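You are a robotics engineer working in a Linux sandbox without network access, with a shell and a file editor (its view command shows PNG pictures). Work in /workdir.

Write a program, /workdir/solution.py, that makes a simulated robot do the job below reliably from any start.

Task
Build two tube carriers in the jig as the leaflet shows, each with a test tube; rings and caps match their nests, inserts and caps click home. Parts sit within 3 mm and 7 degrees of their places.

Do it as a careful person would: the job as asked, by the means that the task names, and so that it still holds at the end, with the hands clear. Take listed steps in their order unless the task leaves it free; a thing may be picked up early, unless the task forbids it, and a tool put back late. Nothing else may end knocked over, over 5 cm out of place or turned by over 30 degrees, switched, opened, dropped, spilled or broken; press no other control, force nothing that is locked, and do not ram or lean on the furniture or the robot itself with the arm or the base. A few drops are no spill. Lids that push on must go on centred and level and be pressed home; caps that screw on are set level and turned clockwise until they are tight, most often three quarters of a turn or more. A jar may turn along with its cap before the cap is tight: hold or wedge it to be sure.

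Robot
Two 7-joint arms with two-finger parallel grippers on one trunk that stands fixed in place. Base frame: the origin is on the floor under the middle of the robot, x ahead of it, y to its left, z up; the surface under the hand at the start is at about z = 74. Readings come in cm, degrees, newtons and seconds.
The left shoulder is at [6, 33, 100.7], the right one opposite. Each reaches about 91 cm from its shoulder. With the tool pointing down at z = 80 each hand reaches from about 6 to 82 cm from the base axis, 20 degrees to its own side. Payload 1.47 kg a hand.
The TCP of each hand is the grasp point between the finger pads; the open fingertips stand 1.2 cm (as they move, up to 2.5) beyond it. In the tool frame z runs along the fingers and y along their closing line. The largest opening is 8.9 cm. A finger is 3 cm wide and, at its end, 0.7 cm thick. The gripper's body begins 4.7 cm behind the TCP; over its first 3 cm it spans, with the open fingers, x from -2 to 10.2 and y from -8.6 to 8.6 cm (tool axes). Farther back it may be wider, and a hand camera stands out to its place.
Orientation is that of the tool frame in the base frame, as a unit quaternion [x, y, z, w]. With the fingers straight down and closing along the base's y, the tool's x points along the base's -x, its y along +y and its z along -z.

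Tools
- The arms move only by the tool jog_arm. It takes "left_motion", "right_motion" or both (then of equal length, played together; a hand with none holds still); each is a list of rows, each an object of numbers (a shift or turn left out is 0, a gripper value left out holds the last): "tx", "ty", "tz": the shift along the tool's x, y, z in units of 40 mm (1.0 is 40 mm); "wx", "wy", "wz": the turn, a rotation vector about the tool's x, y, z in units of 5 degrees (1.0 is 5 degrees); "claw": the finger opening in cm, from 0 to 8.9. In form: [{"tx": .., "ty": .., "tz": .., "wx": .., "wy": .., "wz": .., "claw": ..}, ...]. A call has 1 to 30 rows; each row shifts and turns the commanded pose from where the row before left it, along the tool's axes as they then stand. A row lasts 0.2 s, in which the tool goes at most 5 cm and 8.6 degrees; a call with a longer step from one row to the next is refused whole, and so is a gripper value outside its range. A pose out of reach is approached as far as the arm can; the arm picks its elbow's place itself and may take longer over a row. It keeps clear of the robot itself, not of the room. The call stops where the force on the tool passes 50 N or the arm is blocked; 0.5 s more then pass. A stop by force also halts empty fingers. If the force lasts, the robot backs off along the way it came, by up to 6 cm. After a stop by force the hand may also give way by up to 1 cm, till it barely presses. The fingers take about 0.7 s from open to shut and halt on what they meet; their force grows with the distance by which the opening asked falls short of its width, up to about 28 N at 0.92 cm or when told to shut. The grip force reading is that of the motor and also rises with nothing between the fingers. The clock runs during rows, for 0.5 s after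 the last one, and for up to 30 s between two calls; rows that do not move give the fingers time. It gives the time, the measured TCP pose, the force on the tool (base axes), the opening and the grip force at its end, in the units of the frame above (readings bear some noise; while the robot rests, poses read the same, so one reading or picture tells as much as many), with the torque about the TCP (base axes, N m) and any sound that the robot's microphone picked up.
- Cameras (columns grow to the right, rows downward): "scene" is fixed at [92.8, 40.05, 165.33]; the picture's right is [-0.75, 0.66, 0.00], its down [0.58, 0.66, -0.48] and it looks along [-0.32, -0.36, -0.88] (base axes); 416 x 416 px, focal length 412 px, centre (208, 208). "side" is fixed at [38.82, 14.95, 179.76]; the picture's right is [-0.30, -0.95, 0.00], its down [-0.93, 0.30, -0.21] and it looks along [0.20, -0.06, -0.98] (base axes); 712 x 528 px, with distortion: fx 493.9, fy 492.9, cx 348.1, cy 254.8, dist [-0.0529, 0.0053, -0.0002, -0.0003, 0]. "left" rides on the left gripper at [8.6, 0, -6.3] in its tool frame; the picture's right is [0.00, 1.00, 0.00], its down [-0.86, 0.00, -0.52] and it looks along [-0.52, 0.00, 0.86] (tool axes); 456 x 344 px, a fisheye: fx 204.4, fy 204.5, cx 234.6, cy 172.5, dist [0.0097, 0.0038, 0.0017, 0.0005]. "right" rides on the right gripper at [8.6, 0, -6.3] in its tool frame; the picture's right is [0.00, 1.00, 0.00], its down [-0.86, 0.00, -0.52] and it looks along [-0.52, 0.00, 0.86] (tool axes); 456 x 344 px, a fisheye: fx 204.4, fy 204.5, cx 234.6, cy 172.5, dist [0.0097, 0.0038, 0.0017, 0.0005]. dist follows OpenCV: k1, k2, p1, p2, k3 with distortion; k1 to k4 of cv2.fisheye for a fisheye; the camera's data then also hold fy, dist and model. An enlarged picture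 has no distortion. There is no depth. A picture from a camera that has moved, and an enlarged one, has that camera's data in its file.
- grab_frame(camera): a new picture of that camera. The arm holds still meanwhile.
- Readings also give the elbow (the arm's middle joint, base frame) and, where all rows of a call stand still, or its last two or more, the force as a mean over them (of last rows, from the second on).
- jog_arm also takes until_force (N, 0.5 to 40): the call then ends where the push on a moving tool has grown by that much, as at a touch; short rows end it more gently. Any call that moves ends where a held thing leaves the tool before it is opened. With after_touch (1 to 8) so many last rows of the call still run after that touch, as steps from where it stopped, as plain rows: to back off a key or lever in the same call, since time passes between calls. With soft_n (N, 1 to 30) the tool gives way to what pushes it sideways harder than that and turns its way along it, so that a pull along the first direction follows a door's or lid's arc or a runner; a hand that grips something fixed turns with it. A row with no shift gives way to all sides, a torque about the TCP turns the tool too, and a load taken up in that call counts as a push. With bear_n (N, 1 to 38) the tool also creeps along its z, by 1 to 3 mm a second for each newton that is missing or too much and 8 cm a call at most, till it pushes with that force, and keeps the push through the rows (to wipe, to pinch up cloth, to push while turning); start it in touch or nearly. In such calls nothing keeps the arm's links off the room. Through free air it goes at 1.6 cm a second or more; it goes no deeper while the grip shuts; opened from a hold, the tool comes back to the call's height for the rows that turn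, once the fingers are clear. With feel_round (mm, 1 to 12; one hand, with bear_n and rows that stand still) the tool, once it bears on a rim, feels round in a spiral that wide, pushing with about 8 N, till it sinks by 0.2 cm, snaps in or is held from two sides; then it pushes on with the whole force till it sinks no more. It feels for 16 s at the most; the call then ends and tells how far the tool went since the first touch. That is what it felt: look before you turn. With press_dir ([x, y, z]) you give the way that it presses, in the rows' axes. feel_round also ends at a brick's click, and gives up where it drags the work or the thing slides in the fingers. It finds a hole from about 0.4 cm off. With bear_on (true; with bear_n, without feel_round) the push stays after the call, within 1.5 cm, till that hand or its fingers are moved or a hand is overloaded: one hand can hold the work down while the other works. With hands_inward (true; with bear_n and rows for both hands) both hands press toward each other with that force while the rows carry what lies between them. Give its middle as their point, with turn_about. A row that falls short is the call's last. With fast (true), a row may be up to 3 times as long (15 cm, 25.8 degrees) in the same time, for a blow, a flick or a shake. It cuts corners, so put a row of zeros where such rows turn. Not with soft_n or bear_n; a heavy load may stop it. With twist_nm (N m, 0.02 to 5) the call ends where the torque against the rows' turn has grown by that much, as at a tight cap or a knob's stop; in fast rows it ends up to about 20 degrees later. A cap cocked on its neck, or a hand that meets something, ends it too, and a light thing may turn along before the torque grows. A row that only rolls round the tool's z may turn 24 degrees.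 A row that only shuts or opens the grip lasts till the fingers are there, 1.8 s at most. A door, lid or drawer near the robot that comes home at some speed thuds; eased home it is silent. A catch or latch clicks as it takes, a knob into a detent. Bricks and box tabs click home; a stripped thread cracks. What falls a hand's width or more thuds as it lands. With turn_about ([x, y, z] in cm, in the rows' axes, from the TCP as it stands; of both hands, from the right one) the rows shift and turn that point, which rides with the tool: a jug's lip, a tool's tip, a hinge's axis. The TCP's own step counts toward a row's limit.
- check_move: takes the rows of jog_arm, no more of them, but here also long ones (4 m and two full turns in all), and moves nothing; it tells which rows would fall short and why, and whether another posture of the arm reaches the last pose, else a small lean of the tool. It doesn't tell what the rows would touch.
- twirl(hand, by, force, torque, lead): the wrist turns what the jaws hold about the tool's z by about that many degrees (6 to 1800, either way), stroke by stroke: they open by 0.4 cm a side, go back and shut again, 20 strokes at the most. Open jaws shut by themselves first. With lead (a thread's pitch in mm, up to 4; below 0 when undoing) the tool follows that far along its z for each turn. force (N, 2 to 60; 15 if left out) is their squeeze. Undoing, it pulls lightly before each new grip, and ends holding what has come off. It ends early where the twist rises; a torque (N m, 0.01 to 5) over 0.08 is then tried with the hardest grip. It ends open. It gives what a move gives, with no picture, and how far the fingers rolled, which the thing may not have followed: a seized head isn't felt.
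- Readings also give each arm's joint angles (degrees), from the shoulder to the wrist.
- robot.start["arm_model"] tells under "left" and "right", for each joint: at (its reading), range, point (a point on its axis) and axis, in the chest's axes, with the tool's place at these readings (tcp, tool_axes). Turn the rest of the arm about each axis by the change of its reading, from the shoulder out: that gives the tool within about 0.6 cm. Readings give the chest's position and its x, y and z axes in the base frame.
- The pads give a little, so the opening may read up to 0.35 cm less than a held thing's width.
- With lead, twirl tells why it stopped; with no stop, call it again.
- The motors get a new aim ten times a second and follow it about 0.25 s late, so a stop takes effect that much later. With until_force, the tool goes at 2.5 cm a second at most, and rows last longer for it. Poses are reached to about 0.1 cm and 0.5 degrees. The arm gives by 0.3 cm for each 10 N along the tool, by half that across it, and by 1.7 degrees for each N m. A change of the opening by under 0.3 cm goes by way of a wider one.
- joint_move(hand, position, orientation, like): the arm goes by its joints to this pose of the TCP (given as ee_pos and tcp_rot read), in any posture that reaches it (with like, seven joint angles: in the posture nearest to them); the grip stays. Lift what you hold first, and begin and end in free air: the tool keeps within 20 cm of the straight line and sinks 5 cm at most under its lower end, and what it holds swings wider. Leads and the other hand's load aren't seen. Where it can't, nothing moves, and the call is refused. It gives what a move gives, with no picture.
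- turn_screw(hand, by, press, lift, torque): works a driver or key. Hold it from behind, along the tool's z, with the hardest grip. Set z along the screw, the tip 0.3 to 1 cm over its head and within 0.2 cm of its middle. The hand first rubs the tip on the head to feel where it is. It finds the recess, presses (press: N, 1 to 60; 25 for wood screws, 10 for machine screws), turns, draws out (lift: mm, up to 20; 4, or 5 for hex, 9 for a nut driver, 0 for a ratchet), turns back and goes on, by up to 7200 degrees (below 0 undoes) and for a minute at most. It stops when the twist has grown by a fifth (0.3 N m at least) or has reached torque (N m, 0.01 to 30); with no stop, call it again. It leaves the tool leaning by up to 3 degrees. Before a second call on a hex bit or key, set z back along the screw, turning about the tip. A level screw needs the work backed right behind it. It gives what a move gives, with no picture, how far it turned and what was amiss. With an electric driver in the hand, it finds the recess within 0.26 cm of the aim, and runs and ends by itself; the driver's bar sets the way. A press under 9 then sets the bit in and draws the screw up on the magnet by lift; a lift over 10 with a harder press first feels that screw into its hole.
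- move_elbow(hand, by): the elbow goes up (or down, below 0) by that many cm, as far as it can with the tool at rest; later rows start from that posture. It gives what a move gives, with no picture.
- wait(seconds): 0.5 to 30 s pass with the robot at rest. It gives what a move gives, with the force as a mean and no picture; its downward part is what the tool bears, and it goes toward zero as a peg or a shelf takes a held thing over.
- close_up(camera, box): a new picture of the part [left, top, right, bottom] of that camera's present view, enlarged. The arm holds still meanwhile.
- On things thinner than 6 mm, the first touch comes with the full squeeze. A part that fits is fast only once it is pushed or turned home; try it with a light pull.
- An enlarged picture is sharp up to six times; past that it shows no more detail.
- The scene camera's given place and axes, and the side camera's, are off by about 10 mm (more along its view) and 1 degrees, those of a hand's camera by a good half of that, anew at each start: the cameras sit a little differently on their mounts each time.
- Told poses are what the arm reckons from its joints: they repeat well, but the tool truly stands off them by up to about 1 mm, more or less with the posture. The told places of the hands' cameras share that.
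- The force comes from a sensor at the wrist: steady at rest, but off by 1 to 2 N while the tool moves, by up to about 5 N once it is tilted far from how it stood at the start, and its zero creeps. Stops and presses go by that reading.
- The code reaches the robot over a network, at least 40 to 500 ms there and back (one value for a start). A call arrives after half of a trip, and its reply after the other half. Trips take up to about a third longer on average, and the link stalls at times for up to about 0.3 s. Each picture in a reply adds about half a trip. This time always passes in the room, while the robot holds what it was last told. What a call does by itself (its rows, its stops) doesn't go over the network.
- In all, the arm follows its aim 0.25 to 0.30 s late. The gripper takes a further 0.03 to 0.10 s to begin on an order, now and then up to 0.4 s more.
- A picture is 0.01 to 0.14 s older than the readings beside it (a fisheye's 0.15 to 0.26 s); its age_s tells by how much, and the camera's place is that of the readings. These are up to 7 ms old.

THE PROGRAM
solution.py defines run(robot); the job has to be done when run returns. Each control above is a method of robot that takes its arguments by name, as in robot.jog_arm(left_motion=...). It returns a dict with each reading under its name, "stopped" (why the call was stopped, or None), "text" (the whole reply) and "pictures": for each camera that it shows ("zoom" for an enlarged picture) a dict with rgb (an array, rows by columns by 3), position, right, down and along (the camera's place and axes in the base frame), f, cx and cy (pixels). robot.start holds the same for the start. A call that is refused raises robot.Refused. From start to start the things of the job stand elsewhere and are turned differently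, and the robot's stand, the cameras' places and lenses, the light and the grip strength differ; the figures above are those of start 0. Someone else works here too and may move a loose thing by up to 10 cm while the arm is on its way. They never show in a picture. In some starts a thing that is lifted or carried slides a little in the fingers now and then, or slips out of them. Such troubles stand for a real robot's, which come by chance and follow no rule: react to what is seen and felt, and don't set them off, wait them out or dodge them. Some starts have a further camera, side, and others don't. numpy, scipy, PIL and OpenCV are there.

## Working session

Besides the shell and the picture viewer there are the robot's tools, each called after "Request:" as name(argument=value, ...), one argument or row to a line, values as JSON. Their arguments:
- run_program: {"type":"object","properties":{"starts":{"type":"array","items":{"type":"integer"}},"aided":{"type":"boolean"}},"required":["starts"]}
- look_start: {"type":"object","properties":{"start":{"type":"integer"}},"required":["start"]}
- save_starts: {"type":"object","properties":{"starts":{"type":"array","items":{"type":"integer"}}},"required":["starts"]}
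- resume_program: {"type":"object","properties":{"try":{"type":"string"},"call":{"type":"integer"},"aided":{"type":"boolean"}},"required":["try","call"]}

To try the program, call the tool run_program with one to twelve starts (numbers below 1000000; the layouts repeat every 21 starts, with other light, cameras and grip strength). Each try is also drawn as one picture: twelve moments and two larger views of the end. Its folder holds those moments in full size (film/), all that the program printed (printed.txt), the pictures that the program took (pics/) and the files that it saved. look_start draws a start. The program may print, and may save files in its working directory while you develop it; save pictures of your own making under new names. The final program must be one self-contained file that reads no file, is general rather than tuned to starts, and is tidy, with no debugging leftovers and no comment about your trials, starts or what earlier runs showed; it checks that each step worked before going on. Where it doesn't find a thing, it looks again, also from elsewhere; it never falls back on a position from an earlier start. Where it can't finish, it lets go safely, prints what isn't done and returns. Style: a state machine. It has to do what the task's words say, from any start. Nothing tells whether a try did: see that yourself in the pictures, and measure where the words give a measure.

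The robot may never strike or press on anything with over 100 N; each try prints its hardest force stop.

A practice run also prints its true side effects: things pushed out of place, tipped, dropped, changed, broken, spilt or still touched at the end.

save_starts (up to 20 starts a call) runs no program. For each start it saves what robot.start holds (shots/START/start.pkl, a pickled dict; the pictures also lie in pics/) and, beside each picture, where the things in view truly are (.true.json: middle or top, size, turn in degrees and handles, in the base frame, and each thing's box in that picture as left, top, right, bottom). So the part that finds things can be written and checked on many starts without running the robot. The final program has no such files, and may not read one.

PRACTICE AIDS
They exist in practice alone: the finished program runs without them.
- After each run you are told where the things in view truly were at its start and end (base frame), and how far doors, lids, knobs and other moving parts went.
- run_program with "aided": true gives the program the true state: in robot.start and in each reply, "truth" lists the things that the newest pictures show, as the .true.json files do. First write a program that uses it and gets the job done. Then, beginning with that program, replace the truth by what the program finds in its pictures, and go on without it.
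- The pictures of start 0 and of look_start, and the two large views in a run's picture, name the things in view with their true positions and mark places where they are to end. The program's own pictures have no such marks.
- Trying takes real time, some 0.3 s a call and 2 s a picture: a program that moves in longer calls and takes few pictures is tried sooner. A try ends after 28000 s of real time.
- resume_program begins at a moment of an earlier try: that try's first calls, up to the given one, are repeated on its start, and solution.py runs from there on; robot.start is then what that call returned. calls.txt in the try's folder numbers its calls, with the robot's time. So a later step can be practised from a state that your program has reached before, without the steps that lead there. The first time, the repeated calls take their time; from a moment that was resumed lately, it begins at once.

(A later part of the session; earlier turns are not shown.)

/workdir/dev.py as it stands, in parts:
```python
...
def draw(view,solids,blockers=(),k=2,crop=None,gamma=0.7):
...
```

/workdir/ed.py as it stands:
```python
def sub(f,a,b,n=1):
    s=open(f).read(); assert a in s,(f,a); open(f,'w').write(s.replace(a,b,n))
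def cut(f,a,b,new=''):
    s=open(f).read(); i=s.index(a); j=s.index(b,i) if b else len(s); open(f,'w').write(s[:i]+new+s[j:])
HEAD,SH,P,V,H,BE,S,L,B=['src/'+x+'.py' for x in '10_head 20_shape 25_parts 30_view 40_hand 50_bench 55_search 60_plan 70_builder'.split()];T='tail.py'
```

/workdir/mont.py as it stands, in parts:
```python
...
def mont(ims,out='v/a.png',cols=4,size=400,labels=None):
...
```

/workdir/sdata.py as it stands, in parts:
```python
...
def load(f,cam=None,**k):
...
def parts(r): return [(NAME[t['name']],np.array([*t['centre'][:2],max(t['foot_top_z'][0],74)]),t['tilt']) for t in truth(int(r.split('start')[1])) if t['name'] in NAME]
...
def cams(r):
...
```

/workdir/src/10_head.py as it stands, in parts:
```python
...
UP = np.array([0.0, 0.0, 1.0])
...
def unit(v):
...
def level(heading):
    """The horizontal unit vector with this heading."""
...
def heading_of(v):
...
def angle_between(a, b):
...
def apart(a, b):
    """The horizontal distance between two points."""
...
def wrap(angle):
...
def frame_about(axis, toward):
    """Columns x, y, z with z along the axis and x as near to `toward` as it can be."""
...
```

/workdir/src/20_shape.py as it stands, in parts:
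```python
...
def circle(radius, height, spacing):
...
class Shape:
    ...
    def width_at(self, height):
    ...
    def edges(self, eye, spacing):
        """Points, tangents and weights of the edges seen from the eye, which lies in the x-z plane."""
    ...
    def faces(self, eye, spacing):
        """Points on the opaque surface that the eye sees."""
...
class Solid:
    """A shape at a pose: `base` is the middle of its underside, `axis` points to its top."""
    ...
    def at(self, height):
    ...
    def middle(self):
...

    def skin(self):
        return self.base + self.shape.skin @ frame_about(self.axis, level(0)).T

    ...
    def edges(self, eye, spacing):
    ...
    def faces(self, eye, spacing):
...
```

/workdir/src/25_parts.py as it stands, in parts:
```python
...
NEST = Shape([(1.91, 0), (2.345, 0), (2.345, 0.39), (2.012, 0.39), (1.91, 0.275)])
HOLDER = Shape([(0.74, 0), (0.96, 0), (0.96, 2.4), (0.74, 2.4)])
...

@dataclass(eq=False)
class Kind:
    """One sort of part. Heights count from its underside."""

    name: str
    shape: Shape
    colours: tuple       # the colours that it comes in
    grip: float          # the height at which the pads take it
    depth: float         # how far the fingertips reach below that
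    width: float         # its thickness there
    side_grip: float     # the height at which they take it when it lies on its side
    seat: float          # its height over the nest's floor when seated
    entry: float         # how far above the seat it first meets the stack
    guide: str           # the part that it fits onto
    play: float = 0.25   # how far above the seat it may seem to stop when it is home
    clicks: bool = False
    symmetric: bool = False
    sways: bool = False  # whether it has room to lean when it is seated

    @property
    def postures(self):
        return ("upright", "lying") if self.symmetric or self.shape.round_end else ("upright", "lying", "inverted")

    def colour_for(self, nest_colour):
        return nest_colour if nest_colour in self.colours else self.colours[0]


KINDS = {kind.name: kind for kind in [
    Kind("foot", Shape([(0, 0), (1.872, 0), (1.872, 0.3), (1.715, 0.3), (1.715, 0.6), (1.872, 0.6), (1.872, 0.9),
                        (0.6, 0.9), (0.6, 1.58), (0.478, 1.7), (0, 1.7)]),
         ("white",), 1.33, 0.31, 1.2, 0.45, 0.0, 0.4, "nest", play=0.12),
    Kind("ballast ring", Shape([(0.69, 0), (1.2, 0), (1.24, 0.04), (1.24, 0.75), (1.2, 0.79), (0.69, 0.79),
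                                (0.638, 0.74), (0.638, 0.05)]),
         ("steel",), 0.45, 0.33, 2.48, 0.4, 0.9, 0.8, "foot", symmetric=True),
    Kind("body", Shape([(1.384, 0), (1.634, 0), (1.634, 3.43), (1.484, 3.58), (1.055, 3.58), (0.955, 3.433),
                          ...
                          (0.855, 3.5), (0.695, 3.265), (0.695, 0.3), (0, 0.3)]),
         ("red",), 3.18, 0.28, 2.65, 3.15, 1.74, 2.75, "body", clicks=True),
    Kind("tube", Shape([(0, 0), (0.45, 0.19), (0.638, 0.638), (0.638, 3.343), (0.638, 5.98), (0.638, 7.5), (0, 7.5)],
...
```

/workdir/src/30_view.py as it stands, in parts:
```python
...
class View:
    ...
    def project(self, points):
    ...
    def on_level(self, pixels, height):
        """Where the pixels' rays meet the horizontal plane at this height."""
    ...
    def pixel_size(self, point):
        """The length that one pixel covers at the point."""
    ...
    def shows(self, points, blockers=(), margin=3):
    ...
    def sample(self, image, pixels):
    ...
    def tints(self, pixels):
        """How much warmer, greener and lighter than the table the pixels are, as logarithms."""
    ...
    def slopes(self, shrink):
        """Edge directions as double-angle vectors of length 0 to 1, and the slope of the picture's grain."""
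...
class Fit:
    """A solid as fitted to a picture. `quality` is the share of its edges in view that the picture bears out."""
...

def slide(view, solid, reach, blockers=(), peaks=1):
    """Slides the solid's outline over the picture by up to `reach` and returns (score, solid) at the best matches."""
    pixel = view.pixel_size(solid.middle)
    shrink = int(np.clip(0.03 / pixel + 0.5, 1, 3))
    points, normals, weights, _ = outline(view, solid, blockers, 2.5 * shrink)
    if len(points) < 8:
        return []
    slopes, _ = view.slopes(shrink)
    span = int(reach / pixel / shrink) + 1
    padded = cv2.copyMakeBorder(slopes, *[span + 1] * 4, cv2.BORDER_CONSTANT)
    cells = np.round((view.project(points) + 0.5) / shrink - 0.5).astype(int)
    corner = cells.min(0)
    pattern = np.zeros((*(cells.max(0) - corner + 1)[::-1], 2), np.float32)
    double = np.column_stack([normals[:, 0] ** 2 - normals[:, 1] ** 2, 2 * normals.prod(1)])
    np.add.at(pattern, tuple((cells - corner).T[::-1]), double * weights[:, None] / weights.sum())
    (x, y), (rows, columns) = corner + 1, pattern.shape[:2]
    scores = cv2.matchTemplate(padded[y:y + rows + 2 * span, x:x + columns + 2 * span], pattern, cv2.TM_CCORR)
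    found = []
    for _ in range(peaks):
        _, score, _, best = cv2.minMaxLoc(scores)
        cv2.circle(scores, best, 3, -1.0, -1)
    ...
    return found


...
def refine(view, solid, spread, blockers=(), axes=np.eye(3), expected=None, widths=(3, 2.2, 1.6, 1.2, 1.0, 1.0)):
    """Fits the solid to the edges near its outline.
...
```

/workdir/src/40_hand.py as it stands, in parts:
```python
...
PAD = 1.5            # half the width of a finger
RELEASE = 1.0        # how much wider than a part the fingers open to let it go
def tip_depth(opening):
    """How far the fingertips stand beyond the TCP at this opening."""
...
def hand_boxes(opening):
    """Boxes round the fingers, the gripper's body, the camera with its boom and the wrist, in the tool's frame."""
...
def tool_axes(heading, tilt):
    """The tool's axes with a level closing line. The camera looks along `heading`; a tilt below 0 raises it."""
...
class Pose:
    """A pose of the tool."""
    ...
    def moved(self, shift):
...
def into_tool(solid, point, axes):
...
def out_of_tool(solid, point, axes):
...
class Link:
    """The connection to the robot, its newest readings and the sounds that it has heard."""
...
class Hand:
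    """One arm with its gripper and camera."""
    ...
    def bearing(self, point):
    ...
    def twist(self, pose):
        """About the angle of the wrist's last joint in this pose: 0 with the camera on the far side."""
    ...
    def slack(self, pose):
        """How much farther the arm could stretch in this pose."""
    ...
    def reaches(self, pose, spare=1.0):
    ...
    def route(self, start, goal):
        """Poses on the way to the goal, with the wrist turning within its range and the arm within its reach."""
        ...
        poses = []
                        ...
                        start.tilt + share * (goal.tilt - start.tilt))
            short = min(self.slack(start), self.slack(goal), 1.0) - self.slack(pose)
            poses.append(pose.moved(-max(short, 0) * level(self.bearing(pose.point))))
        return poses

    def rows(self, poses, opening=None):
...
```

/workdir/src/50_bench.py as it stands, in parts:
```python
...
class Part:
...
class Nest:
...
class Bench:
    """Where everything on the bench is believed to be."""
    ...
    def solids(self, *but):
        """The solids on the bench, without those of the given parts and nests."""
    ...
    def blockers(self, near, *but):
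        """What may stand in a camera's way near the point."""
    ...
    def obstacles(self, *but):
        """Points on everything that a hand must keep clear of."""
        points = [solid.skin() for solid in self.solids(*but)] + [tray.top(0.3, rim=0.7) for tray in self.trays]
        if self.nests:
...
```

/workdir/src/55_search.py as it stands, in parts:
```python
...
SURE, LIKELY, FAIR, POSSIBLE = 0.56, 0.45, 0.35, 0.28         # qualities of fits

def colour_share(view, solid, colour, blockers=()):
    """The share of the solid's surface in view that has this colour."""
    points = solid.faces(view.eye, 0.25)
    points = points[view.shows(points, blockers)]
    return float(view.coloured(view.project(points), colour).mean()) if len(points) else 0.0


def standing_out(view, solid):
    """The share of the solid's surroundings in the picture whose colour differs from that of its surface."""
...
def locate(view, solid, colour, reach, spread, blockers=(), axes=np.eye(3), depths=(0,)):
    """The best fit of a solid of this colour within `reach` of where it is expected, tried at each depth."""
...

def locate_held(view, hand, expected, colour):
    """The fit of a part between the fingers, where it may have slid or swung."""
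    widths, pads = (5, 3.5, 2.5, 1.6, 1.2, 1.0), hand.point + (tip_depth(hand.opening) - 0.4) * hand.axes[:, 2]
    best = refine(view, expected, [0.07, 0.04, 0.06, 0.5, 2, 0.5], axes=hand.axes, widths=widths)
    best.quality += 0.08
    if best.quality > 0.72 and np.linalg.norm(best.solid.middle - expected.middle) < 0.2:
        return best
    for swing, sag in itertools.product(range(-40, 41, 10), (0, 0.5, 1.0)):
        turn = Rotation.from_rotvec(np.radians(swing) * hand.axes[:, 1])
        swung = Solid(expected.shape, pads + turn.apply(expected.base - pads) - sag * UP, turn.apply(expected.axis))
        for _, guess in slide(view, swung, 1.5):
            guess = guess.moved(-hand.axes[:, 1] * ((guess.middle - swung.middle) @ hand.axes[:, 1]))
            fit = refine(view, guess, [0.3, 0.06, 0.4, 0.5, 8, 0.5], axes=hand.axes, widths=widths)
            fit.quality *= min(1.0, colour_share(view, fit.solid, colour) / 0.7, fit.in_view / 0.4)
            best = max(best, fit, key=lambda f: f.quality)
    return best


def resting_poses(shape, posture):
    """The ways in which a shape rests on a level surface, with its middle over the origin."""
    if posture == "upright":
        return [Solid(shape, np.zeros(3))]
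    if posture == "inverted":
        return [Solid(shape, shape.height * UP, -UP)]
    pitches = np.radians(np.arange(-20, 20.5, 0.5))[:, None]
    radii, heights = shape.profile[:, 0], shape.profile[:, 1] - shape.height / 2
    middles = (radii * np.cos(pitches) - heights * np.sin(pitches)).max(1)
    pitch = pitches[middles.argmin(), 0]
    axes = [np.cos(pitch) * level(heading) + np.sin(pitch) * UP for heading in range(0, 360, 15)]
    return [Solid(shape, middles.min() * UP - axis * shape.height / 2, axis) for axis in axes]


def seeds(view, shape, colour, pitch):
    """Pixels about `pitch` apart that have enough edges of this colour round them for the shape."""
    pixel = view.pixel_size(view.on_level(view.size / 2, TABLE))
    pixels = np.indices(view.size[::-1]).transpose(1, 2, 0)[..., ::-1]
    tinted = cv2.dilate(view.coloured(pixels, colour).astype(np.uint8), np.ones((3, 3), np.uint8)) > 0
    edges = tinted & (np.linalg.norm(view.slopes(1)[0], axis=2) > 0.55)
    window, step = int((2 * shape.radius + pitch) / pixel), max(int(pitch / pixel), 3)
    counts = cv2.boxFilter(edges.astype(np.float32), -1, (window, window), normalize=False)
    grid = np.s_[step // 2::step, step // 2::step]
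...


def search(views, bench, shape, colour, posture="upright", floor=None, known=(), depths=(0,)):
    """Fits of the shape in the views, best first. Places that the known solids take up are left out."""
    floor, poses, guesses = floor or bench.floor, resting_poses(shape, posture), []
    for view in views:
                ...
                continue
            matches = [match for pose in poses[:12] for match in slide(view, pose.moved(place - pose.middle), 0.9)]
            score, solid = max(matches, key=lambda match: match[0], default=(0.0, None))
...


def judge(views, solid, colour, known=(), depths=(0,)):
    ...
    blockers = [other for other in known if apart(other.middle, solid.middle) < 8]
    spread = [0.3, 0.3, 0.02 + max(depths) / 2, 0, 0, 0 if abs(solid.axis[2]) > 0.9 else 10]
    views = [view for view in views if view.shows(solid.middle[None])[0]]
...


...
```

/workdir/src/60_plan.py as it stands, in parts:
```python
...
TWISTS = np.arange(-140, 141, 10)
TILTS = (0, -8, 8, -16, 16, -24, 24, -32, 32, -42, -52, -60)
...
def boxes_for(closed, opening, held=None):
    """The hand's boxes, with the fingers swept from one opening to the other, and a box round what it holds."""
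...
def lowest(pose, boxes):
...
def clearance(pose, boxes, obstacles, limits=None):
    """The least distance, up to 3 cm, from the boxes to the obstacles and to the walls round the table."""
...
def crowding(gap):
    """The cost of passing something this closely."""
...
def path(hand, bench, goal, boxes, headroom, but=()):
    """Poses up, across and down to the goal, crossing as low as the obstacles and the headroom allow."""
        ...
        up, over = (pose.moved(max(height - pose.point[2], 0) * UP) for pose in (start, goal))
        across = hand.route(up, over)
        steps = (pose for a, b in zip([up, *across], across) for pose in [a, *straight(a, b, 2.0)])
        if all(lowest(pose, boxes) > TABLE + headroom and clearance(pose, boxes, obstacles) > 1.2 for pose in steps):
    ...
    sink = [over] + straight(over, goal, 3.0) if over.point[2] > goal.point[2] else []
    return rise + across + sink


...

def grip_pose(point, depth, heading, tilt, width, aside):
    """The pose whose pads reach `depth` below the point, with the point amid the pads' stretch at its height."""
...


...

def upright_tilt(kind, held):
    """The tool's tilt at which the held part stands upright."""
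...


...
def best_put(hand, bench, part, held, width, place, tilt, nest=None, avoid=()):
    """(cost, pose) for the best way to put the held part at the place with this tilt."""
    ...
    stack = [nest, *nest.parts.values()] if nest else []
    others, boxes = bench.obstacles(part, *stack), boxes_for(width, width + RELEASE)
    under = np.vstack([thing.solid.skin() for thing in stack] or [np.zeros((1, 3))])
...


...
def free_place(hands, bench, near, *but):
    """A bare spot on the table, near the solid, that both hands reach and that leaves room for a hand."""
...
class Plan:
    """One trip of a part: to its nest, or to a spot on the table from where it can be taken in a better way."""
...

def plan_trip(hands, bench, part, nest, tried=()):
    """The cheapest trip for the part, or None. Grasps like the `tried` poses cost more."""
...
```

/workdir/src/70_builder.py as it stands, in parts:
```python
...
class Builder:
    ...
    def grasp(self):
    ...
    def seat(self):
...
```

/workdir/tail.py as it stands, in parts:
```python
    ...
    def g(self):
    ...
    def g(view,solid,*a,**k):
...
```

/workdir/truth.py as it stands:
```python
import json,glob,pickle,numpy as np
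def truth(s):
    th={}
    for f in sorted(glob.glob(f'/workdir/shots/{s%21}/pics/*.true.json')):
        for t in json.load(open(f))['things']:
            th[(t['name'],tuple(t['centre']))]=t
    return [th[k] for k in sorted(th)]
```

View /workdir/v/a.png

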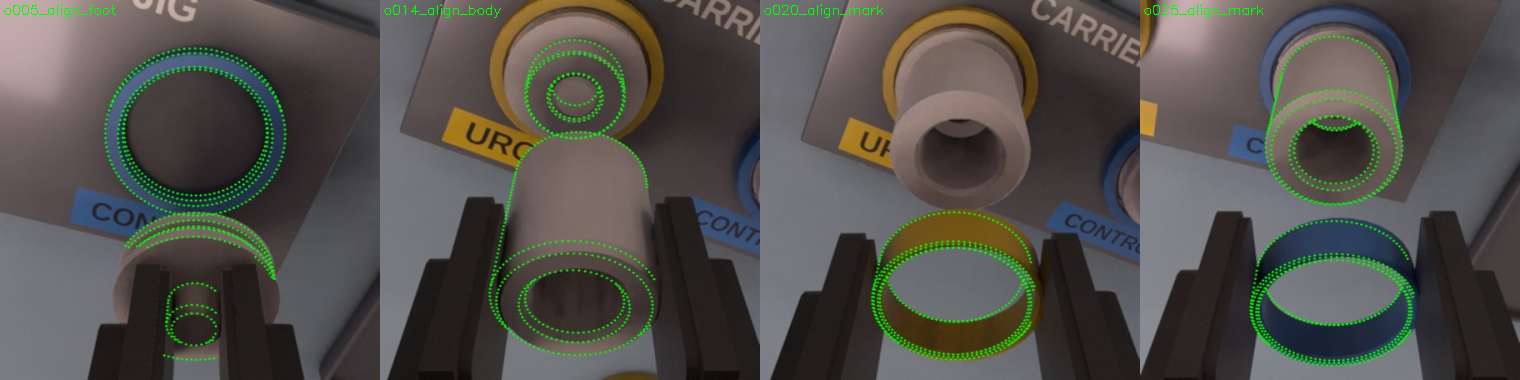

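```bash
cd /workdir && cp -r src src_016 && cat > e.py <<'E'
from ed import *
# ---- shapes
sub(SH,'''    def skin(self):
        return self.base''','''    def turned(self, rotation, pivot):
        return Solid(self.shape, pivot + rotation.apply(self.base - pivot), rotation.apply(self.axis))

    def resting_on(self, height):
        """The solid, raised or lowered so that its lowest point is at this height."""
        return self.moved((height - self.skin()[:, 2].min()) * UP)

    def skin(self):
        return self.base''')
sub(SH,'''@dataclass
class Block:''','''def centred(shape, middle, axis):
    return Solid(shape, middle - axis * shape.height / 2, axis)


@dataclass
class Block:''')
cut(P,"    @property\n    def postures","    def colour_for")
# ---- view
sub(V,"def slide(view, solid, reach, blockers=(), peaks=1):","def slide(view, solid, reach, blockers=(), peaks=1, cell=0.03):")
sub(V,"shrink = int(np.clip(0.03 / pixel + 0.5, 1, 3))","shrink = int(np.clip(cell / pixel + 0.5, 1, 100 * cell))")
# ---- search
cut(S,"def locate_held(","def seeds(",'''def locate_held(view, hand, expected, colour):
    """The fit of a part between the fingers, where it may have slid or swung."""
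    best = locate(view, expected, colour, 0.35, [0.12, 0.15, 0.08, 0.5, 2, 0.5], axes=hand.axes)
    if best.quality > 0.66:
        return best
    best.quality += 0.06
    pads, across = hand.point + (tip_depth(hand.opening) - 0.4) * hand.axes[:, 2], hand.axes[:, 1]
    for swing, sag in itertools.product(range(-40, 41, 10), (0, 0.5, 1.0)):
        swung = expected.turned(Rotation.from_rotvec(np.radians(swing) * across), pads).moved(-sag * UP)
        for _, guess in slide(view, swung, 1.5):
            if abs((guess.middle - hand.point) @ across) < 0.45:
                fit = refine(view, guess, [0.3, 0.15, 0.4, 0.5, 8, 0.5], axes=hand.axes, widths=WIDE)
                fit.quality *= min(1.0, colour_share(view, fit.solid, colour) / 0.7, fit.in_view / 0.4)
                best = max(best, fit, key=lambda f: f.quality)
    return best


def locate_anyhow(view, bench, kind, colour, place, reach, known):
    """The best fit of a part that lies in any way within `reach` of the place, even on top of the known solids."""
    floor = bench.floor(place)
    top = max([floor + 1] + [solid.skin()[:, 2].max() for solid in known if apart(solid.middle, place) < reach])
    leans = np.radians(np.arange(0, 91 if kind.symmetric else 181, 18))
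    axes = [np.cos(lean) * UP + np.sin(lean) * level(heading) for lean in leans
            for heading in np.linspace(0, 360, int(19 * np.sin(lean)) + 1, endpoint=False)]
    guesses, fits = [], [Fit(Solid(kind.shape, place), 0.0, 0.0, np.eye(3))]
    for axis, height in itertools.product(axes, np.arange(floor, min(top, floor + 5), 1.4)):
        solid = centred(kind.shape, place, axis).resting_on(height)
        for score, guess in slide(view, solid, reach, peaks=2, cell=0.08):
            turn = np.cross(unit(solid.middle - view.eye), unit(guess.middle - view.eye))
            guesses.append((score, guess.turned(Rotation.from_rotvec(turn), guess.middle)))

    def is_new(solid):
        return not any(other.shape is solid.shape and apart(other.middle, solid.middle) < 1.2 for other in known)

    guesses = sorted((guess for guess in guesses if is_new(guess[1])), key=lambda guess: -guess[0])[:150]
    guesses.sort(key=lambda guess: -guess[0] * colour_share(view, guess[1], colour))
    for _, solid in guesses[:30]:
        for widths in (WIDE, WIDE[2:]):
            fit = refine(view, solid, [0.5, 0.5, 0.8, 12, 12, 12], known, widths=widths)
            solid = fit.solid
        fit.quality *= min(1.0, colour_share(view, solid, colour, known) / 0.7, fit.in_view / 0.5)
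        fit.quality *= 0.4 + 0.6 * standing_out(view, solid)
        if is_new(solid) and solid.skin()[:, 2].min() > bench.floor(solid.middle) - 0.9:
            fits.append(fit)
    return max(fits, key=lambda fit: fit.quality)


def toppled_poses(kind):
    """The ways other than upright in which a part rests on a level surface, with its middle over the origin."""
    shape, poses = kind.shape, []
    corners = shape.profile - [0, shape.height / 2]
    hull = cv2.convexHull(np.vstack([corners, corners * [-1, 1]]).astype(np.float32))[:, 0].astype(float)
    for a, b in zip(hull, np.roll(hull, -1, 0)):
        way = unit(b - a)
        outward, upward = way[::-1] * [1, -1] * np.sign(a @ (way[::-1] * [1, -1]))
        stable = np.linalg.norm(b - a) > 0.6 and a @ way < 0.2 and b @ way > -0.2
        if stable and outward > -0.01 and -0.9 < upward < (0.9 if kind.symmetric else 1.1):
            headings = range(0, 1 if outward < 0.01 else 180 if kind.symmetric else 360, 15)
            axes = [outward * level(heading) - upward * UP for heading in headings]
            poses.append([centred(shape, np.zeros(3), axis).resting_on(0) for axis in axes])
    return poses


''')
sub(S,"\n\n\ndef colour_share","\nWIDE = (7, 5, 3.5, 2.5, 1.6, 1.2, 1.0, 1.0)      # search widths for a fit from a rough guess\n\n\ndef colour_share")
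sub(S,'''def search(views, bench, shape, colour, posture="upright", floor=None, known=(), depths=(0,)):
    """Fits of the shape in the views, best first. Places that the known solids take up are left out."""
    floor, poses, guesses = floor or bench.floor, resting_poses(shape, posture), []''','''def search(views, bench, shape, colour, poses=None, floor=None, known=(), depths=(0,)):
    """Fits of the shape, upright or in one of the poses, best first. Places that the known solids take up are left out."""
    floor, poses, guesses = floor or bench.floor, poses or [Solid(shape, np.zeros(3))], []''')
sub(S,"for pose in poses[:12] for","for pose in poses for")
sub(S,"0 if abs(solid.axis[2]) > 0.9 else 10]","0 if abs(solid.axis[2]) > 0.99 else 10]")
E
python3 e.py && cat > t6.py <<'E'
from sdata import *
for k in KINDS.values(): print(k.name,[(len(g),np.round(g[0].axis,2).tolist(),round(g[0].middle[2],2)) for g in toppled_poses(k)])
ims=[];labs=[]
def go(r,f,side,name,colour,place,reach=4.5,seated=()):
    V,b=cams(r);v=load(f'{r}/pics/{f}_zoom.png',V[side].camera)
    known=b.blockers(np.array(place))+[n.seat(KINDS[s]) for n in b.nests for s in seated]
    t=time.time();g=locate_anyhow(v,b,KINDS[name],colour,np.array(place,float),reach,known)
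    print(f,name,round(g.quality,2),round(g.in_view,2),np.round(g.solid.middle,2),np.round(g.solid.axis,2),round(time.time()-t,1),'px',round(v.pixel_size(g.solid.middle),3));ims.append(draw(v,[g.solid],known,k=2,crop=2.2));labs.append(f'{name} {g.quality:.2f}')
if __name__=='__main__':
    print([os.path.basename(f)[:3] for f in sorted(glob.glob('runs/016_start10/pics/*zoom.png'))[16:26]])
    print([os.path.basename(f)[:3] for f in sorted(glob.glob('runs/016_start57/pics/*zoom.png'))[-50:-44]])
E
python3 t6.py; grep -n -m3 -B1 "t12[0-9]\.\| 13[0-9]\.[0-9] s close" runs/016_start10/calls.txt | head; python3 mont.py 6 260 $(ls runs/016_start10/pics/*zoom.png | sed -n 19,24p) $(ls runs/016_start57/pics/*zoom.png | tail -50 | head -6)
```

```text
foot [(24, [0.5, 0.0, -0.87], np.float64(0.98)), (1, [0.0, 0.0, -1.0], np.float64(0.85)), (24, [1.0, 0.0, 0.0], np.float64(1.87))]
ballast ring [(12, [1.0, 0.0, 0.0], np.float64(1.24))]
body [(1, [0.0, 0.0, -1.0], np.float64(1.79)), (24, [1.0, 0.0, 0.0], np.float64(1.63))]
marker ring [(12, [1.0, 0.0, 0.0], np.float64(1.88))]
insert [(1, [0.0, 0.0, -1.0], np.float64(1.75)), (24, [0.99, 0.0, 0.16], np.float64(1.15))]
tube [(1, [0.0, 0.0, -1.0], np.float64(3.75)), (24, [1.0, 0.0, 0.0], np.float64(0.63))]
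cap [(1, [0.0, 0.0, -1.0], np.float64(0.77)), (24, [1.0, 0.0, 0.0], np.float64(0.84))]
['044', '050', '056', '058', '061', '064', '068', '074', '075', '077']
['190', '192', '194', '197', '202', '203']
44-44 131.2 s jog_arm
45:45 131.3 s close_up
46-46 134.5 s jog_arm
47:47 134.6 s close_up
```

View /workdir/v/a.png

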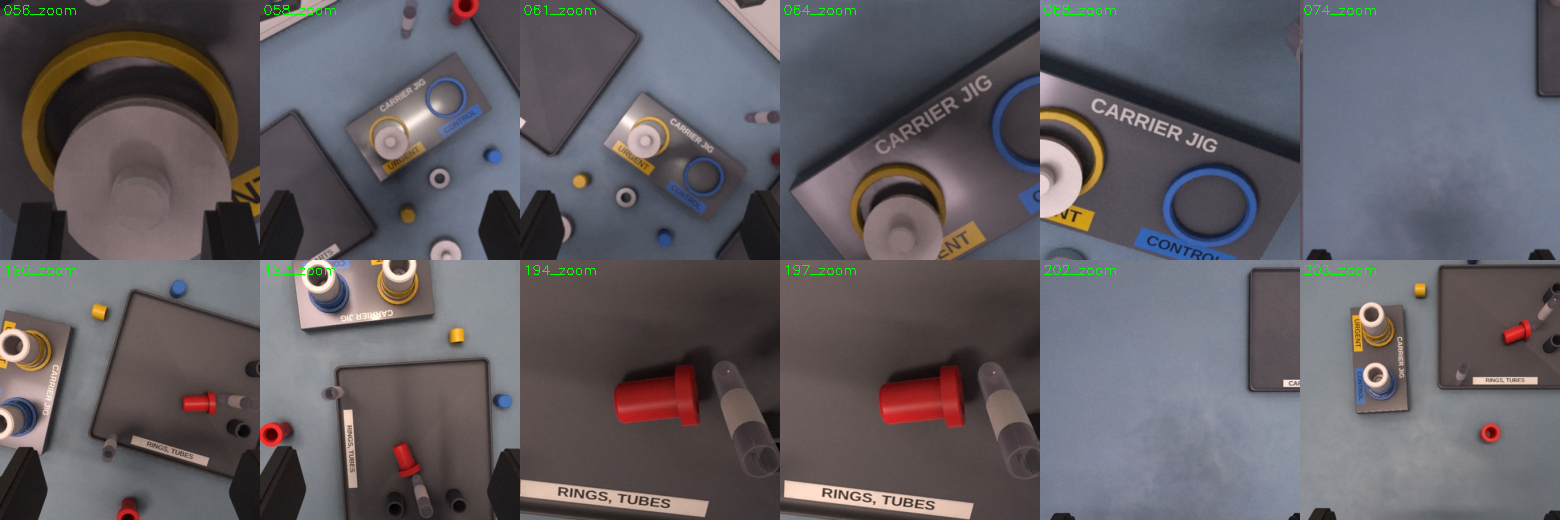

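```bash
cd /workdir && cat > t7.py <<'E'
from t6 import *
A,B_='runs/016_start10','runs/016_start57'
S4=('foot','body','marker ring')
go(A,'056',0,'foot','white',(62.7,-4,75.7))
go(A,'058',0,'foot','white',(62.7,-4,75.7))
go(A,'061',0,'foot','white',(62.7,-4,75.7))
go(A,'064',0,'foot','white',(62.7,-4,75.7))
go(A,'064',0,'ballast ring','steel',(62.7,-7,75.7))
go(A,'064',0,'tube','white',(62.7,-7,75.7))
go(A,'064',0,'marker ring','yellow',(62.7,-4,75.7))
go(A,'064',0,'body','white',(62.7,-7,75.7))
go(B_,'194',1,'insert','red',(54.5,-25,74.4))
go(B_,'190',1,'insert','red',(54.5,-25,74.4))
go(B_,'192',1,'cap','yellow',(62,-11,74))
go(B_,'194',1,'tube','white',(56,-28,74.4))
mont(ims,cols=6,size=260,labels=labs)
E
python3 t7.py | tail -12
```

```text
056 foot 0.64 0.87 [61.66 -3.71 76.2 ] [-0.42  0.35 -0.84] 4.8 px 0.013
058 foot 0.74 1.0 [61.81 -3.85 76.42] [-0.17  0.09 -0.98] 2.5 px 0.066
061 foot 0.79 1.0 [61.84 -4.08 76.37] [-0.1  -0.13 -0.99] 2.4 px 0.066
064 foot 0.64 0.79 [61.83 -3.84 76.62] [-0.36  0.36 -0.86] 3.5 px 0.027
064 ballast ring 0.44 1.0 [66.3  -7.6  76.72] [-0.98  0.02  0.18] 3.2 px 0.025
064 tube 0.35 1.0 [66.26 -3.87 77.78] [-0.13  0.85 -0.51] 3.5 px 0.025
064 marker ring 0.24 1.0 [63.73 -4.84 77.69] [ 0.42 -0.25  0.87] 10.1 px 0.025
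064 body 0.37 1.0 [65.03 -3.01 77.62] [-0.97 -0.01  0.24] 7.0 px 0.025
194 insert 0.79 1.0 [ 56.09 -26.69  75.72] [ 0.33 -0.93  0.14] 4.2 px 0.025
190 insert 0.85 1.0 [ 56.09 -26.86  75.4 ] [ 0.33 -0.93  0.14] 2.4 px 0.067
192 cap 0.72 1.0 [ 63.46 -12.06  74.34] [-0.94 -0.04 -0.34] 1.2 px 0.068
194 tube 0.62 0.97 [ 57.38 -29.62  78.21] [-0.    0.01  1.  ] 3.1 px 0.022
```

View /workdir/v/a.png

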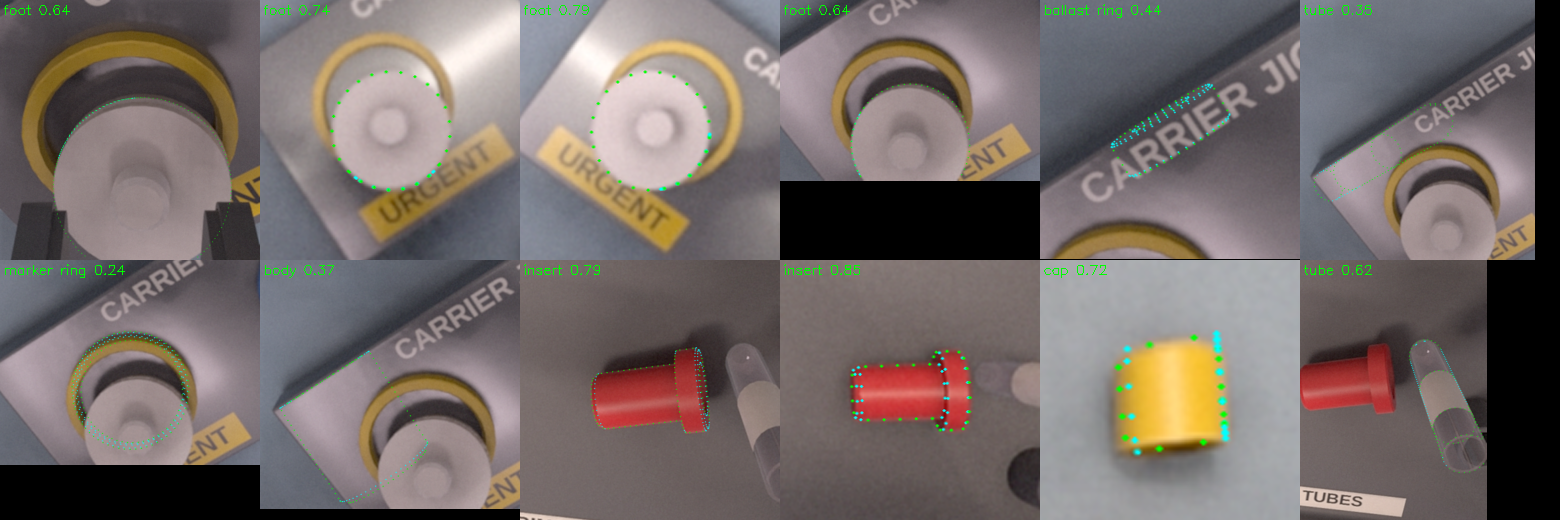

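```bash
cd /workdir && cat > t8.py <<'E'
from t6 import *
def clutter(view,solid,blockers=()):
    pts=solid.faces(view.eye,0.08);pts=pts[view.shows(pts,blockers)]
    px=view.project(pts);ed=view.project(solid.edges(view.eye,0.05)[0]);ps=view.pixel_size(solid.middle)
    from scipy.spatial import cKDTree
    far=cKDTree(ed).query(px)[0]>max(0.1/ps,2.2)
    sh=int(np.clip(0.03/ps+.5,1,3));s=np.linalg.norm(view.sample(view.slopes(sh)[0],(px[far]+.5)/sh-.5),axis=1)
    return [round(float((s>t).sum()/len(px)),3) for t in(.4,.55,.7)]
A='runs/016_start10';V,b=cams(A)
for f in('056','058','061','064'):
    v=load(f'{A}/pics/{f}_zoom.png',V[0].camera);known=b.blockers(np.array([62.7,-4,75.7]))
    g=locate_anyhow(v,b,KINDS['foot'],'white',np.array([62.7,-4,75.7]),4.5,known)
    best=None
    for ax in ([0,0,1],[.15,0,1],[-.15,0,1]):
      for z in(76.55,76.9):
        h=locate(v,centred(KINDS['foot'].shape,np.array([61.8,-4,z]),unit(ax)),'white',1,[.5,.5,.5,10,10,0])
        h=refine(v,h.solid,[.5,.5,.8,12,12,12],known)
        if not best or h.quality>best.quality: best=h
    for x in(g,best):
        print(f,round(x.quality,2),np.round(x.solid.middle,2),np.round(x.solid.axis,2),'len',round(x.solid.edges(v.eye,.05)[2].sum()*.05,1),clutter(v,x.solid),round(standing_out(v,x.solid),2))
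    ims.append(draw(v,[best.solid],known,k=2,crop=1.6));labs.append(f)
mont(ims,cols=4,size=330,labels=labs)
E
python3 t8.py | tail -8
```

```text
056 0.64 [61.66 -3.71 76.2 ] [-0.42  0.35 -0.84] len 17.3 [0.113, 0.064, 0.039] 0.85
056 0.54 [61.95 -3.93 76.93] [ 0.26 -0.05  0.96] len 27.7 [0.058, 0.031, 0.021] 0.86
058 0.74 [61.81 -3.85 76.42] [-0.17  0.09 -0.98] len 18.4 [0.276, 0.075, 0.015] 0.64
058 0.84 [61.94 -3.92 77.19] [ 0.16 -0.07  0.98] len 23.0 [0.171, 0.012, 0.0] 0.64
061 0.79 [61.84 -4.08 76.37] [-0.1  -0.13 -0.99] len 18.2 [0.312, 0.119, 0.044] 0.77
061 0.8 [61.93 -3.99 77.13] [0.19 0.03 0.98] len 24.5 [0.205, 0.056, 0.023] 0.76
064 0.64 [61.83 -3.84 76.62] [-0.36  0.36 -0.86] len 17.2 [0.128, 0.05, 0.028] 0.61
064 0.63 [61.97 -3.95 77.07] [ 0.29 -0.08  0.95] len 27.5 [0.042, 0.0, 0.0] 0.6
```

View /workdir/v/a.png

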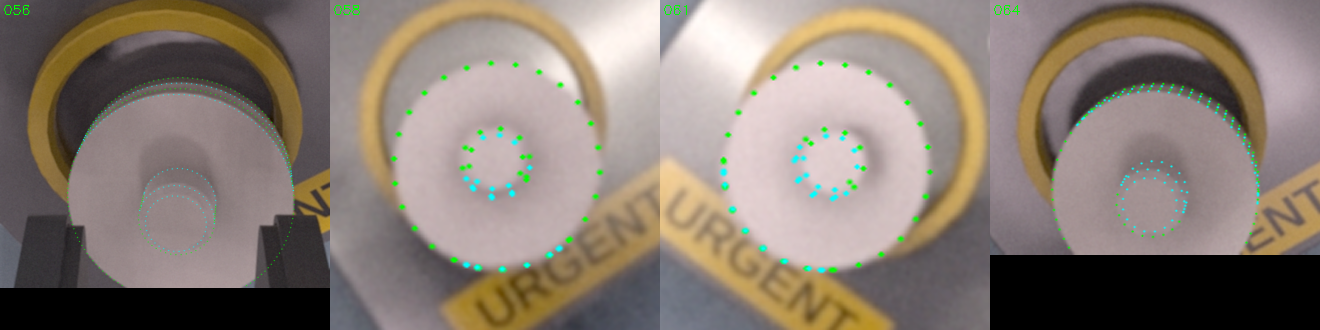

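```bash
cd /workdir && cat > e.py <<'E'
from ed import *
# ---- parts
sub(P,"    def colour_for",'''    @property
    def tipping(self):
        """A lean from which it still falls back upright."""
        foot = self.shape.profile[self.shape.profile[:, 1] == 0, 0].max()
        return max(np.degrees(np.arctan2(foot, self.shape.height / 2)) - 8, 0)

    def colour_for''')
sub(P,"3.18, 0.28, 2.65","3.24, 0.25, 2.65")
sub(P,"    sways: bool","    wall: float = 0.0    # the thickness of its wall, if it may be taken by that\n    sways: bool")
sub(P,'"foot", symmetric=True),','"foot", symmetric=True, wall=0.7),')
# ---- search
cut(S,"def locate_anyhow(","def toppled_poses",'''def evidence(view, fit):
    """A measure for comparing unlike poses: one that accounts for more edges counts for more."""
    return fit.quality * np.sqrt(fit.solid.edges(view.eye, 0.1)[2].sum() * 0.1)


def locate_anyhow(view, bench, kind, colour, place, reach, known):
    """The best fit of a part that lies in any way within `reach` of the place, even on top of the known solids."""
    def is_new(solid):
        return not any(other.shape is solid.shape and apart(other.middle, solid.middle) < 1.2 for other in known)

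    def fitted(solid):
        for widths in (WIDE, WIDE[2:]):
            fit = refine(view, solid, [0.5, 0.5, 0.8, 12, 12, 12], known, widths=widths)
            solid = fit.solid
        fit.quality *= min(1.0, colour_share(view, solid, colour, known) / 0.7, fit.in_view / 0.5)
        fit.quality *= (0.4 + 0.6 * standing_out(view, solid)) * is_new(solid)
        fit.quality *= solid.skin()[:, 2].min() > bench.floor(solid.middle) - 0.9
        return fit

    floor, guesses = bench.floor(place), []
    top = max([floor + 1] + [solid.skin()[:, 2].max() for solid in known if apart(solid.middle, place) < reach])
    axes = [np.cos(lean) * UP + np.sin(lean) * level(heading) for lean in np.radians(np.arange(0, 91 if kind.symmetric else 181, 18))
            for heading in np.linspace(0, 360, int(19 * np.sin(lean)) + 1, endpoint=False)]
    for axis, height in itertools.product(axes, np.arange(floor, min(top + 0.7, floor + 6), 1.4)):
        solid = centred(kind.shape, place, axis).resting_on(height)
        for score, guess in slide(view, solid, reach, peaks=2, cell=0.08):
            turn = np.cross(unit(solid.middle - view.eye), unit(guess.middle - view.eye))
            if is_new(guess):
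                guesses.append((score, guess.turned(Rotation.from_rotvec(turn), guess.middle)))
    guesses = sorted(guesses, key=lambda guess: -guess[0])[:150]
    guesses.sort(key=lambda guess: -guess[0] * colour_share(view, guess[1], colour))
    nothing = Fit(Solid(kind.shape, place), 0.0, 0.0, np.eye(3))
    best = max([nothing] + [fitted(solid) for _, solid in guesses[:24]], key=lambda fit: fit.quality)
    if best.quality < POSSIBLE:
        return best
    ray, axis = unit(best.solid.middle - view.eye), best.solid.axis
    mirrored = 2 * (axis @ ray) * ray - axis
    rivals = [fitted(guess) for other in (-axis, mirrored, -mirrored, UP) for depth in (0, -0.8)
              for _, guess in slide(view, centred(kind.shape, best.solid.middle + depth * ray, other), 1.0, cell=0.05)]
    best = max([best] + rivals, key=lambda fit: evidence(view, fit))
    best.solid = settled(view, best.solid, bench.floor(best.solid.middle))
    return best


def settled(view, solid, floor):
    """The solid upright if it nearly is, and on the floor if it nearly is, at the same place in the picture."""
    if angle_between(solid.axis, UP) < 5:
        solid = centred(solid.shape, solid.middle, UP)
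    height = solid.resting_on(floor).middle[2]
    if solid.middle[2] - height < 0.3:
        return centred(solid.shape, view.on_level(view.project(solid.middle), height), solid.axis)
    return solid


def hollowness(view, solid):
    """How much darker the middle of the solid's nearer end is than the rim of that end."""
    end = solid.shape.height * ((view.eye - solid.middle) @ solid.axis > 0)
    frame, radius = frame_about(solid.axis, level(0)), solid.shape.radius
    middle, rim = (view.tints(view.project(solid.base + circle(share * radius, end, 0.1) @ frame.T))[2] for share in (0.45, 0.91))
    return float(np.median(rim) - np.median(middle))


def right_way_round(view, part, solid, blockers=()):
    """The solid, or the same turned end for end if that is what the picture shows."""
    flipped, facing = centred(solid.shape, solid.middle, -solid.axis), unit(view.eye - solid.middle) @ solid.axis
    if part.kind.symmetric:
        return flipped if solid.axis[2] < 0 else solid
    if part.kind.name == "cap":
        return flipped if abs(facing) > 0.25 and (hollowness(view, solid) > 0.3) == (facing > 0) else solid
    one, other = (locate(view, pose, part.colour, 0.3, [0.2, 0.2, 0.1, 2, 2, 2], blockers) for pose in (solid, flipped))
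    return flipped if evidence(view, other) > 1.15 * evidence(view, one) else solid


''')
# ---- hand
sub(H,'''            short = min(self.slack(start), self.slack(goal), 1.0) - self.slack(pose)
            poses.append(pose.moved(-max(short, 0) * level(self.bearing(pose.point))))
        return poses
''','''            poses.append(self.drawn_in(pose, start, goal))
        return poses

    def drawn_in(self, pose, start, goal):
        """The pose, nearer to the shoulder if the arm would be more stretched there than it need be on its way."""
        short = min(self.slack(start), self.slack(goal), 1.0) - self.slack(pose)
        return pose.moved(-1.1 * max(short, 0) * level(self.bearing(pose.point)))
''')
sub(BE,"tray.top(0.3, rim=0.7)","tray.top(0.22, rim=0.5)")
# ---- plan
sub(L,'''        across = hand.route(up, over)
        steps = (pose for a, b in zip([up, *across], across)''','''        first, last = hand.drawn_in(up, start, goal), hand.drawn_in(over, start, goal)
        across = hand.route(first, last)
        steps = (pose for a, b in zip([first, *across], across)''')
sub(L,"    return rise + across + sink","    return [hand.drawn_in(pose, start, goal) for pose in rise + across + sink]")
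cut(L,"def grip_pose(","def upright_tilt(",'''def grip_pose(point, depth, heading, tilt, width, aside=0.0, lean=0.0):
    """The pose whose pads reach `depth` past the point, with the point amid the pads' stretch at its height.

    Depth and height count along a line that leans toward the heading by `lean`.
    """
    back, _, down = tool_axes(heading, -lean).T
    slant, way = np.radians(max(abs(tilt + lean), 0.01)), 1 if tilt + lean >= 0 else -1
    ahead = (min(depth / np.tan(slant), 2 * PAD * np.cos(slant)) - min(depth * np.tan(slant), 3)) / 2
    corner = point + depth * down + (way * ahead + aside) * back
    return Pose(corner - tool_axes(heading, tilt) @ [way * PAD, 0, tip_depth(width)], heading, tilt)


@dataclass
class Pinch:
    """A way for the pads to meet a part. One that is not `square` only serves to move the part as it lies."""

    cost: float
    point: np.ndarray
    depth: float
    width: float
    heading: float
    lean: float = 0.0
    square: bool = True
    tilts: tuple = TILTS
    spares: tuple = ((1.5, 0), (0.8, 0.7), (0.55, 2.5))      # how much wider the fingers come, and the cost of that


def pinches(hand, bench, part):
    kind, solid, shape = part.kind, part.solid, part.kind.shape
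    if abs(solid.axis[2]) < 0.7:
        point, along, floor = solid.at(kind.side_grip), heading_of(solid.axis), bench.floor(solid.middle)
        for turn in (0, 180):
            yield Pinch(0, point, min(point[2] - floor - 0.12, 1.0), shape.width_at(kind.side_grip), along + turn)
            yield Pinch(6, solid.middle, 0.55, shape.width_at(shape.height / 2), along + turn, square=False)
            if abs(solid.axis[2]) < 0.3:
                yield Pinch(2, solid.middle, 0.45, shape.height, along + turn + 90, square=False)
        return
    up = solid.axis * np.sign(solid.axis[2])
    top = solid.middle + up * shape.height / 2
    if solid.axis[2] > 0:
        below, depth, width = shape.height - kind.grip, kind.depth, kind.width
    else:
        below, depth, width = 0.5, 0.45, shape.width_at(0.7)
    for heading in hand.bearing(top) + 180 + TWISTS:
        lean, askew = np.degrees([np.arctan2(up @ level(heading), up[2]), abs(np.arcsin(up @ level(heading + 90)))])
        if askew < 20:
            yield Pinch(askew / 4, top - below * up, depth, width, heading, lean)
            for cost, hold in ((2.5, 0.8), (5, 0.42)):
                if hold < below + depth - 0.2:
                    yield Pinch(askew / 4 + cost, top - hold / 2 * up, hold / 2, width, heading, lean)
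        for side in (90, -90) if kind.wall and up[2] > 0.99 else ():
            point = top - 0.17 * UP + (shape.radius - kind.wall / 2 + 0.05) * level(heading + side)
            yield Pinch(1, point, 0.17, kind.wall, heading, square=False, tilts=(-42,), spares=((0.5, 0),))


def grasps(hand, bench, part):
    """(cost, pose, pinch) for the ways in which the hand might take the part, not yet checked for room."""
    for pinch in pinches(hand, bench, part):
        for tilt in pinch.tilts:
            asides = {0: (0, -0.7, 0.7, -1.1, 1.1), TILTS[-1]: (0, 0.8 * pinch.depth)}.get(tilt, (0,))
            for aside in asides if abs(tilt + pinch.lean) < 65 else ():
                pose = grip_pose(pinch.point, pinch.depth, pinch.heading, tilt, pinch.width, aside, pinch.lean)
                if hand.reaches(pose, 0.1):
                    strain = 6 * max(1 - hand.slack(pose), 0) + (hand.twist(pose) / 110) ** 2
                    yield pinch.cost + abs(tilt + pinch.lean) / 10 + 2 * abs(aside) ** 3 + strain, pose, pinch


''')
cut(L,"def plan_trip(",None,'''def destinations(part, nest, spot, pose, pinch):
    """(cost, place, tool's tilt) for where a part taken in this way may go, and be better off there."""
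    kind, moves = part.kind, apart(part.solid.middle, spot) > 6 or nest is None or not pinch.square
    tilt = upright_tilt(kind, into_tool(part.solid, pose.point, pose.axes))
    if pinch.square:
        if nest:
            yield 0, nest.seat(kind).base, tilt
        for cost, lean in ((8, 0), (12, kind.tipping), (12, -kind.tipping), (20, 90), (20, -90)):
            if moves or abs(lean) < abs(wrap(pose.tilt - tilt)) - 25:
                yield cost, spot, wrap(tilt + lean)
    if moves:
        yield 10 + angle_between(part.solid.axis, UP) / 9, spot, pose.tilt


def plan_trip(hands, bench, part, nest=None, tried=(), margin=0.0):
    """The cheapest trip for the part, or None. Grasps like the `tried` poses, or with less room than `margin`, cost more."""
    obstacles, floor = bench.obstacles(part), bench.floor(part.solid.middle)
    obstacles = obstacles[np.linalg.norm(obstacles - part.solid.middle, axis=1) < 38]
    spot = free_place(hands, bench, part.solid, *[part] * (nest is not None))
    options = [(cost + sum(1.5 for old in tried if abs(wrap(pose.heading - old.heading)) < 35), hand, pose, pinch)
               for hand in hands for cost, pose, pinch in grasps(hand, bench, part)]
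    best, bound, puts = None, np.inf, {}
    for cost, hand, pose, pinch in sorted(options, key=lambda option: option[0]):
        ends = [end for end in destinations(part, nest, spot, pose, pinch) if cost + end[0] < bound and -64 < end[2] < 36]
        if not ends or lowest(pose, hand_boxes(pinch.width)) < floor + 0.05:
            continue
        room, opening = np.inf, None
        for spare, extra in pinch.spares:
            if extra < min(room, bound - cost):
                wide = min(pinch.width + spare, 8.9)
                gap = clearance(pose, boxes_for(pinch.width, wide), obstacles, bench.limits)
                room, opening = min((room, opening or 0), (crowding(gap) + extra + 25 * (gap < margin), wide))
        held = into_tool(part.solid, pose.point, pose.axes)
        for extra, place, tilt in ends:
            if cost + room + extra < bound:
                key = (hand.side, round(tilt), extra, pinch.width, *np.round(held.middle * 5), round(held.axis[0], 1))
                if key not in puts:
                    puts[key] = best_put(hand, bench, part, held, pinch.width, place, tilt, None if extra else nest)
                if cost + room + extra + puts[key][0] < bound:
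                    bound = cost + room + extra + puts[key][0]
                    best = Plan(bound, hand, part, pose, pinch.width, opening, place, puts[key][1], not extra)
        if cost >= bound:
            break
    return best


''')
sub(L,"boxes_for(width, width + RELEASE)","boxes_for(width, min(width + RELEASE, 8.9))")
E
python3 e.py && cat > plantest.py <<'E'
from sdata import *
import sys
class Rb:
    def __init__(s,st): s.start=st
def setup(n):
    st=pickle.load(open(f'shots/{n}/start.pkl','rb'));link=Link(Rb(st));H=[Hand(link,'left'),Hand(link,'right')]
    for h in H: h.route.__func__
    return H
def bench_of(r):
    fn=r+'/bench.pkl'
    if not os.path.exists(fn):
        V,b=cams(r);pickle.dump(([(n.colour,n.solid.base) for n in b.nests],[h.base for h in b.holders],[(t.origin,t.axes,t.low,t.high) for t in b.trays+[b.leaflet]],b.limits),open(fn,'wb'))
    N,Ho,Bl,lim=pickle.load(open(fn,'rb'));b=Bench();b.nests=[Nest(c,Solid(NEST,p)) for c,p in N];b.holders=[Solid(HOLDER,p) for p in Ho]
    b.trays=[Block(*x) for x in Bl[:-1]];b.leaflet=Block(*Bl[-1]);b.limits=lim
    for n,p,t in parts(r):
        s=Solid(KINDS[n].shape,p)
        if t>10: s=toppled_poses(KINDS[n])[-1][0];s=s.moved(np.array([*p[:2],74])-s.middle*[1,1,0])
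        b.loose.append(Part(KINDS[n],'x',s))
    return b
def chain(H,b,part,nest):
    out=[]
    for _ in range(5):
        t=time.time();p=plan_trip(H,b,part,nest)
        if not p: return out+['NONE %.0fs'%(time.time()-t)],False
        out.append(f'{p.hand.side[0]} c{p.cost:.0f} tw{p.hand.twist(p.grasp):.0f} t{p.grasp.tilt}>{p.put.tilt:.0f} w{p.width:.1f}+{p.opening-p.width:.1f} {time.time()-t:.0f}s')
        if p.to_nest: return out,True
        s=out_of_tool(into_tool(part.solid,p.grasp.point,p.grasp.axes),p.put.point,p.put.axes)
        lean=angle_between(s.axis,UP)
        if part.kind.symmetric and lean>90: lean=180-lean
        if lean<part.kind.tipping+3: s=centred(s.shape,s.middle,UP).resting_on(74)
        part.solid=s
    return out+['LOOP'],False
RS=[r for r in sorted(glob.glob('runs/015_*')+glob.glob('runs/016_*'))]
if __name__=='__main__':
    H=setup(0)
    for r in RS[int(sys.argv[1])::2]:
        b=bench_of(r);t0=time.time()
        for k in KINDS.values():
            for nest in b.nests:
                part=[p for p in b.loose if p.kind is k][0];at=np.round(part.solid.middle,1);o,ok=chain(H,b,part,nest)
                if not ok or len(o)>1 or float(o[0].split()[1][1:])>5.5: print(r[-7:],k.name,at,o,flush=True)
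                b.loose.remove(part);part.solid=nest.seat(k);nest.parts[k.name]=part
        print(r[-7:],'time',round(time.time()-t0))
E
(timeout 560 python3 plantest.py 0 > o0.txt 2>&1 & timeout 560 python3 plantest.py 1 > o1.txt 2>&1; wait); grep -hv " time " o0.txt o1.txt | cut -c1-200; grep -h " time " o0.txt o1.txt | awk '{printf "%s ",$3}'
```

```text
start14 cap [ 64.8 -38.5  75.2] ['r c6 tw0 t0>-0 w1.7+0.8 3s']
start14 cap [ 72.9 -33.6  74.8] ['r c7 tw0 t0>-0 w1.7+1.5 4s']
start48 cap [ 49.2 -33.6  75.2] ['r c7 tw20 t8>8 w1.7+1.5 4s']
start57 cap [ 63.2 -12.2  74.8] ['r c20 tw-20 t0>-50 w1.7+1.5 0s', 'l c0 tw0 t0>-0 w1.7+1.5 1s']
start15 cap [ 63.2 -12.2  74.8] ['r c20 tw-20 t0>-50 w1.7+1.5 0s', 'l c0 tw0 t0>-0 w1.7+1.5 1s']
_start4 marker ring [65.5 -2.8 74.5] ['r c7 tw20 t0>-0 w3.8+0.8 14s']
_start6 cap [ 49.2 -33.6  75.2] ['r c7 tw20 t8>8 w1.7+1.5 5s']
start12 cap [ 55.4 -14.1  74.8] ['r c6 tw69 t0>-0 w1.7+1.5 6s']
start12 cap [ 64.1 -33.1  75.2] ['r c6 tw0 t0>-0 w1.7+0.8 2s']
start16 ballast ring [49.6 27.3 74.8] ['l c16 tw11 t-42>-42 w0.7+0.5 5s', 'l c1 tw0 t0>-0 w2.5+1.5 2s']
12 15 14 13 16 19 14 15 15 14 11 14 28 20 22 22 12 21 10 11 
```

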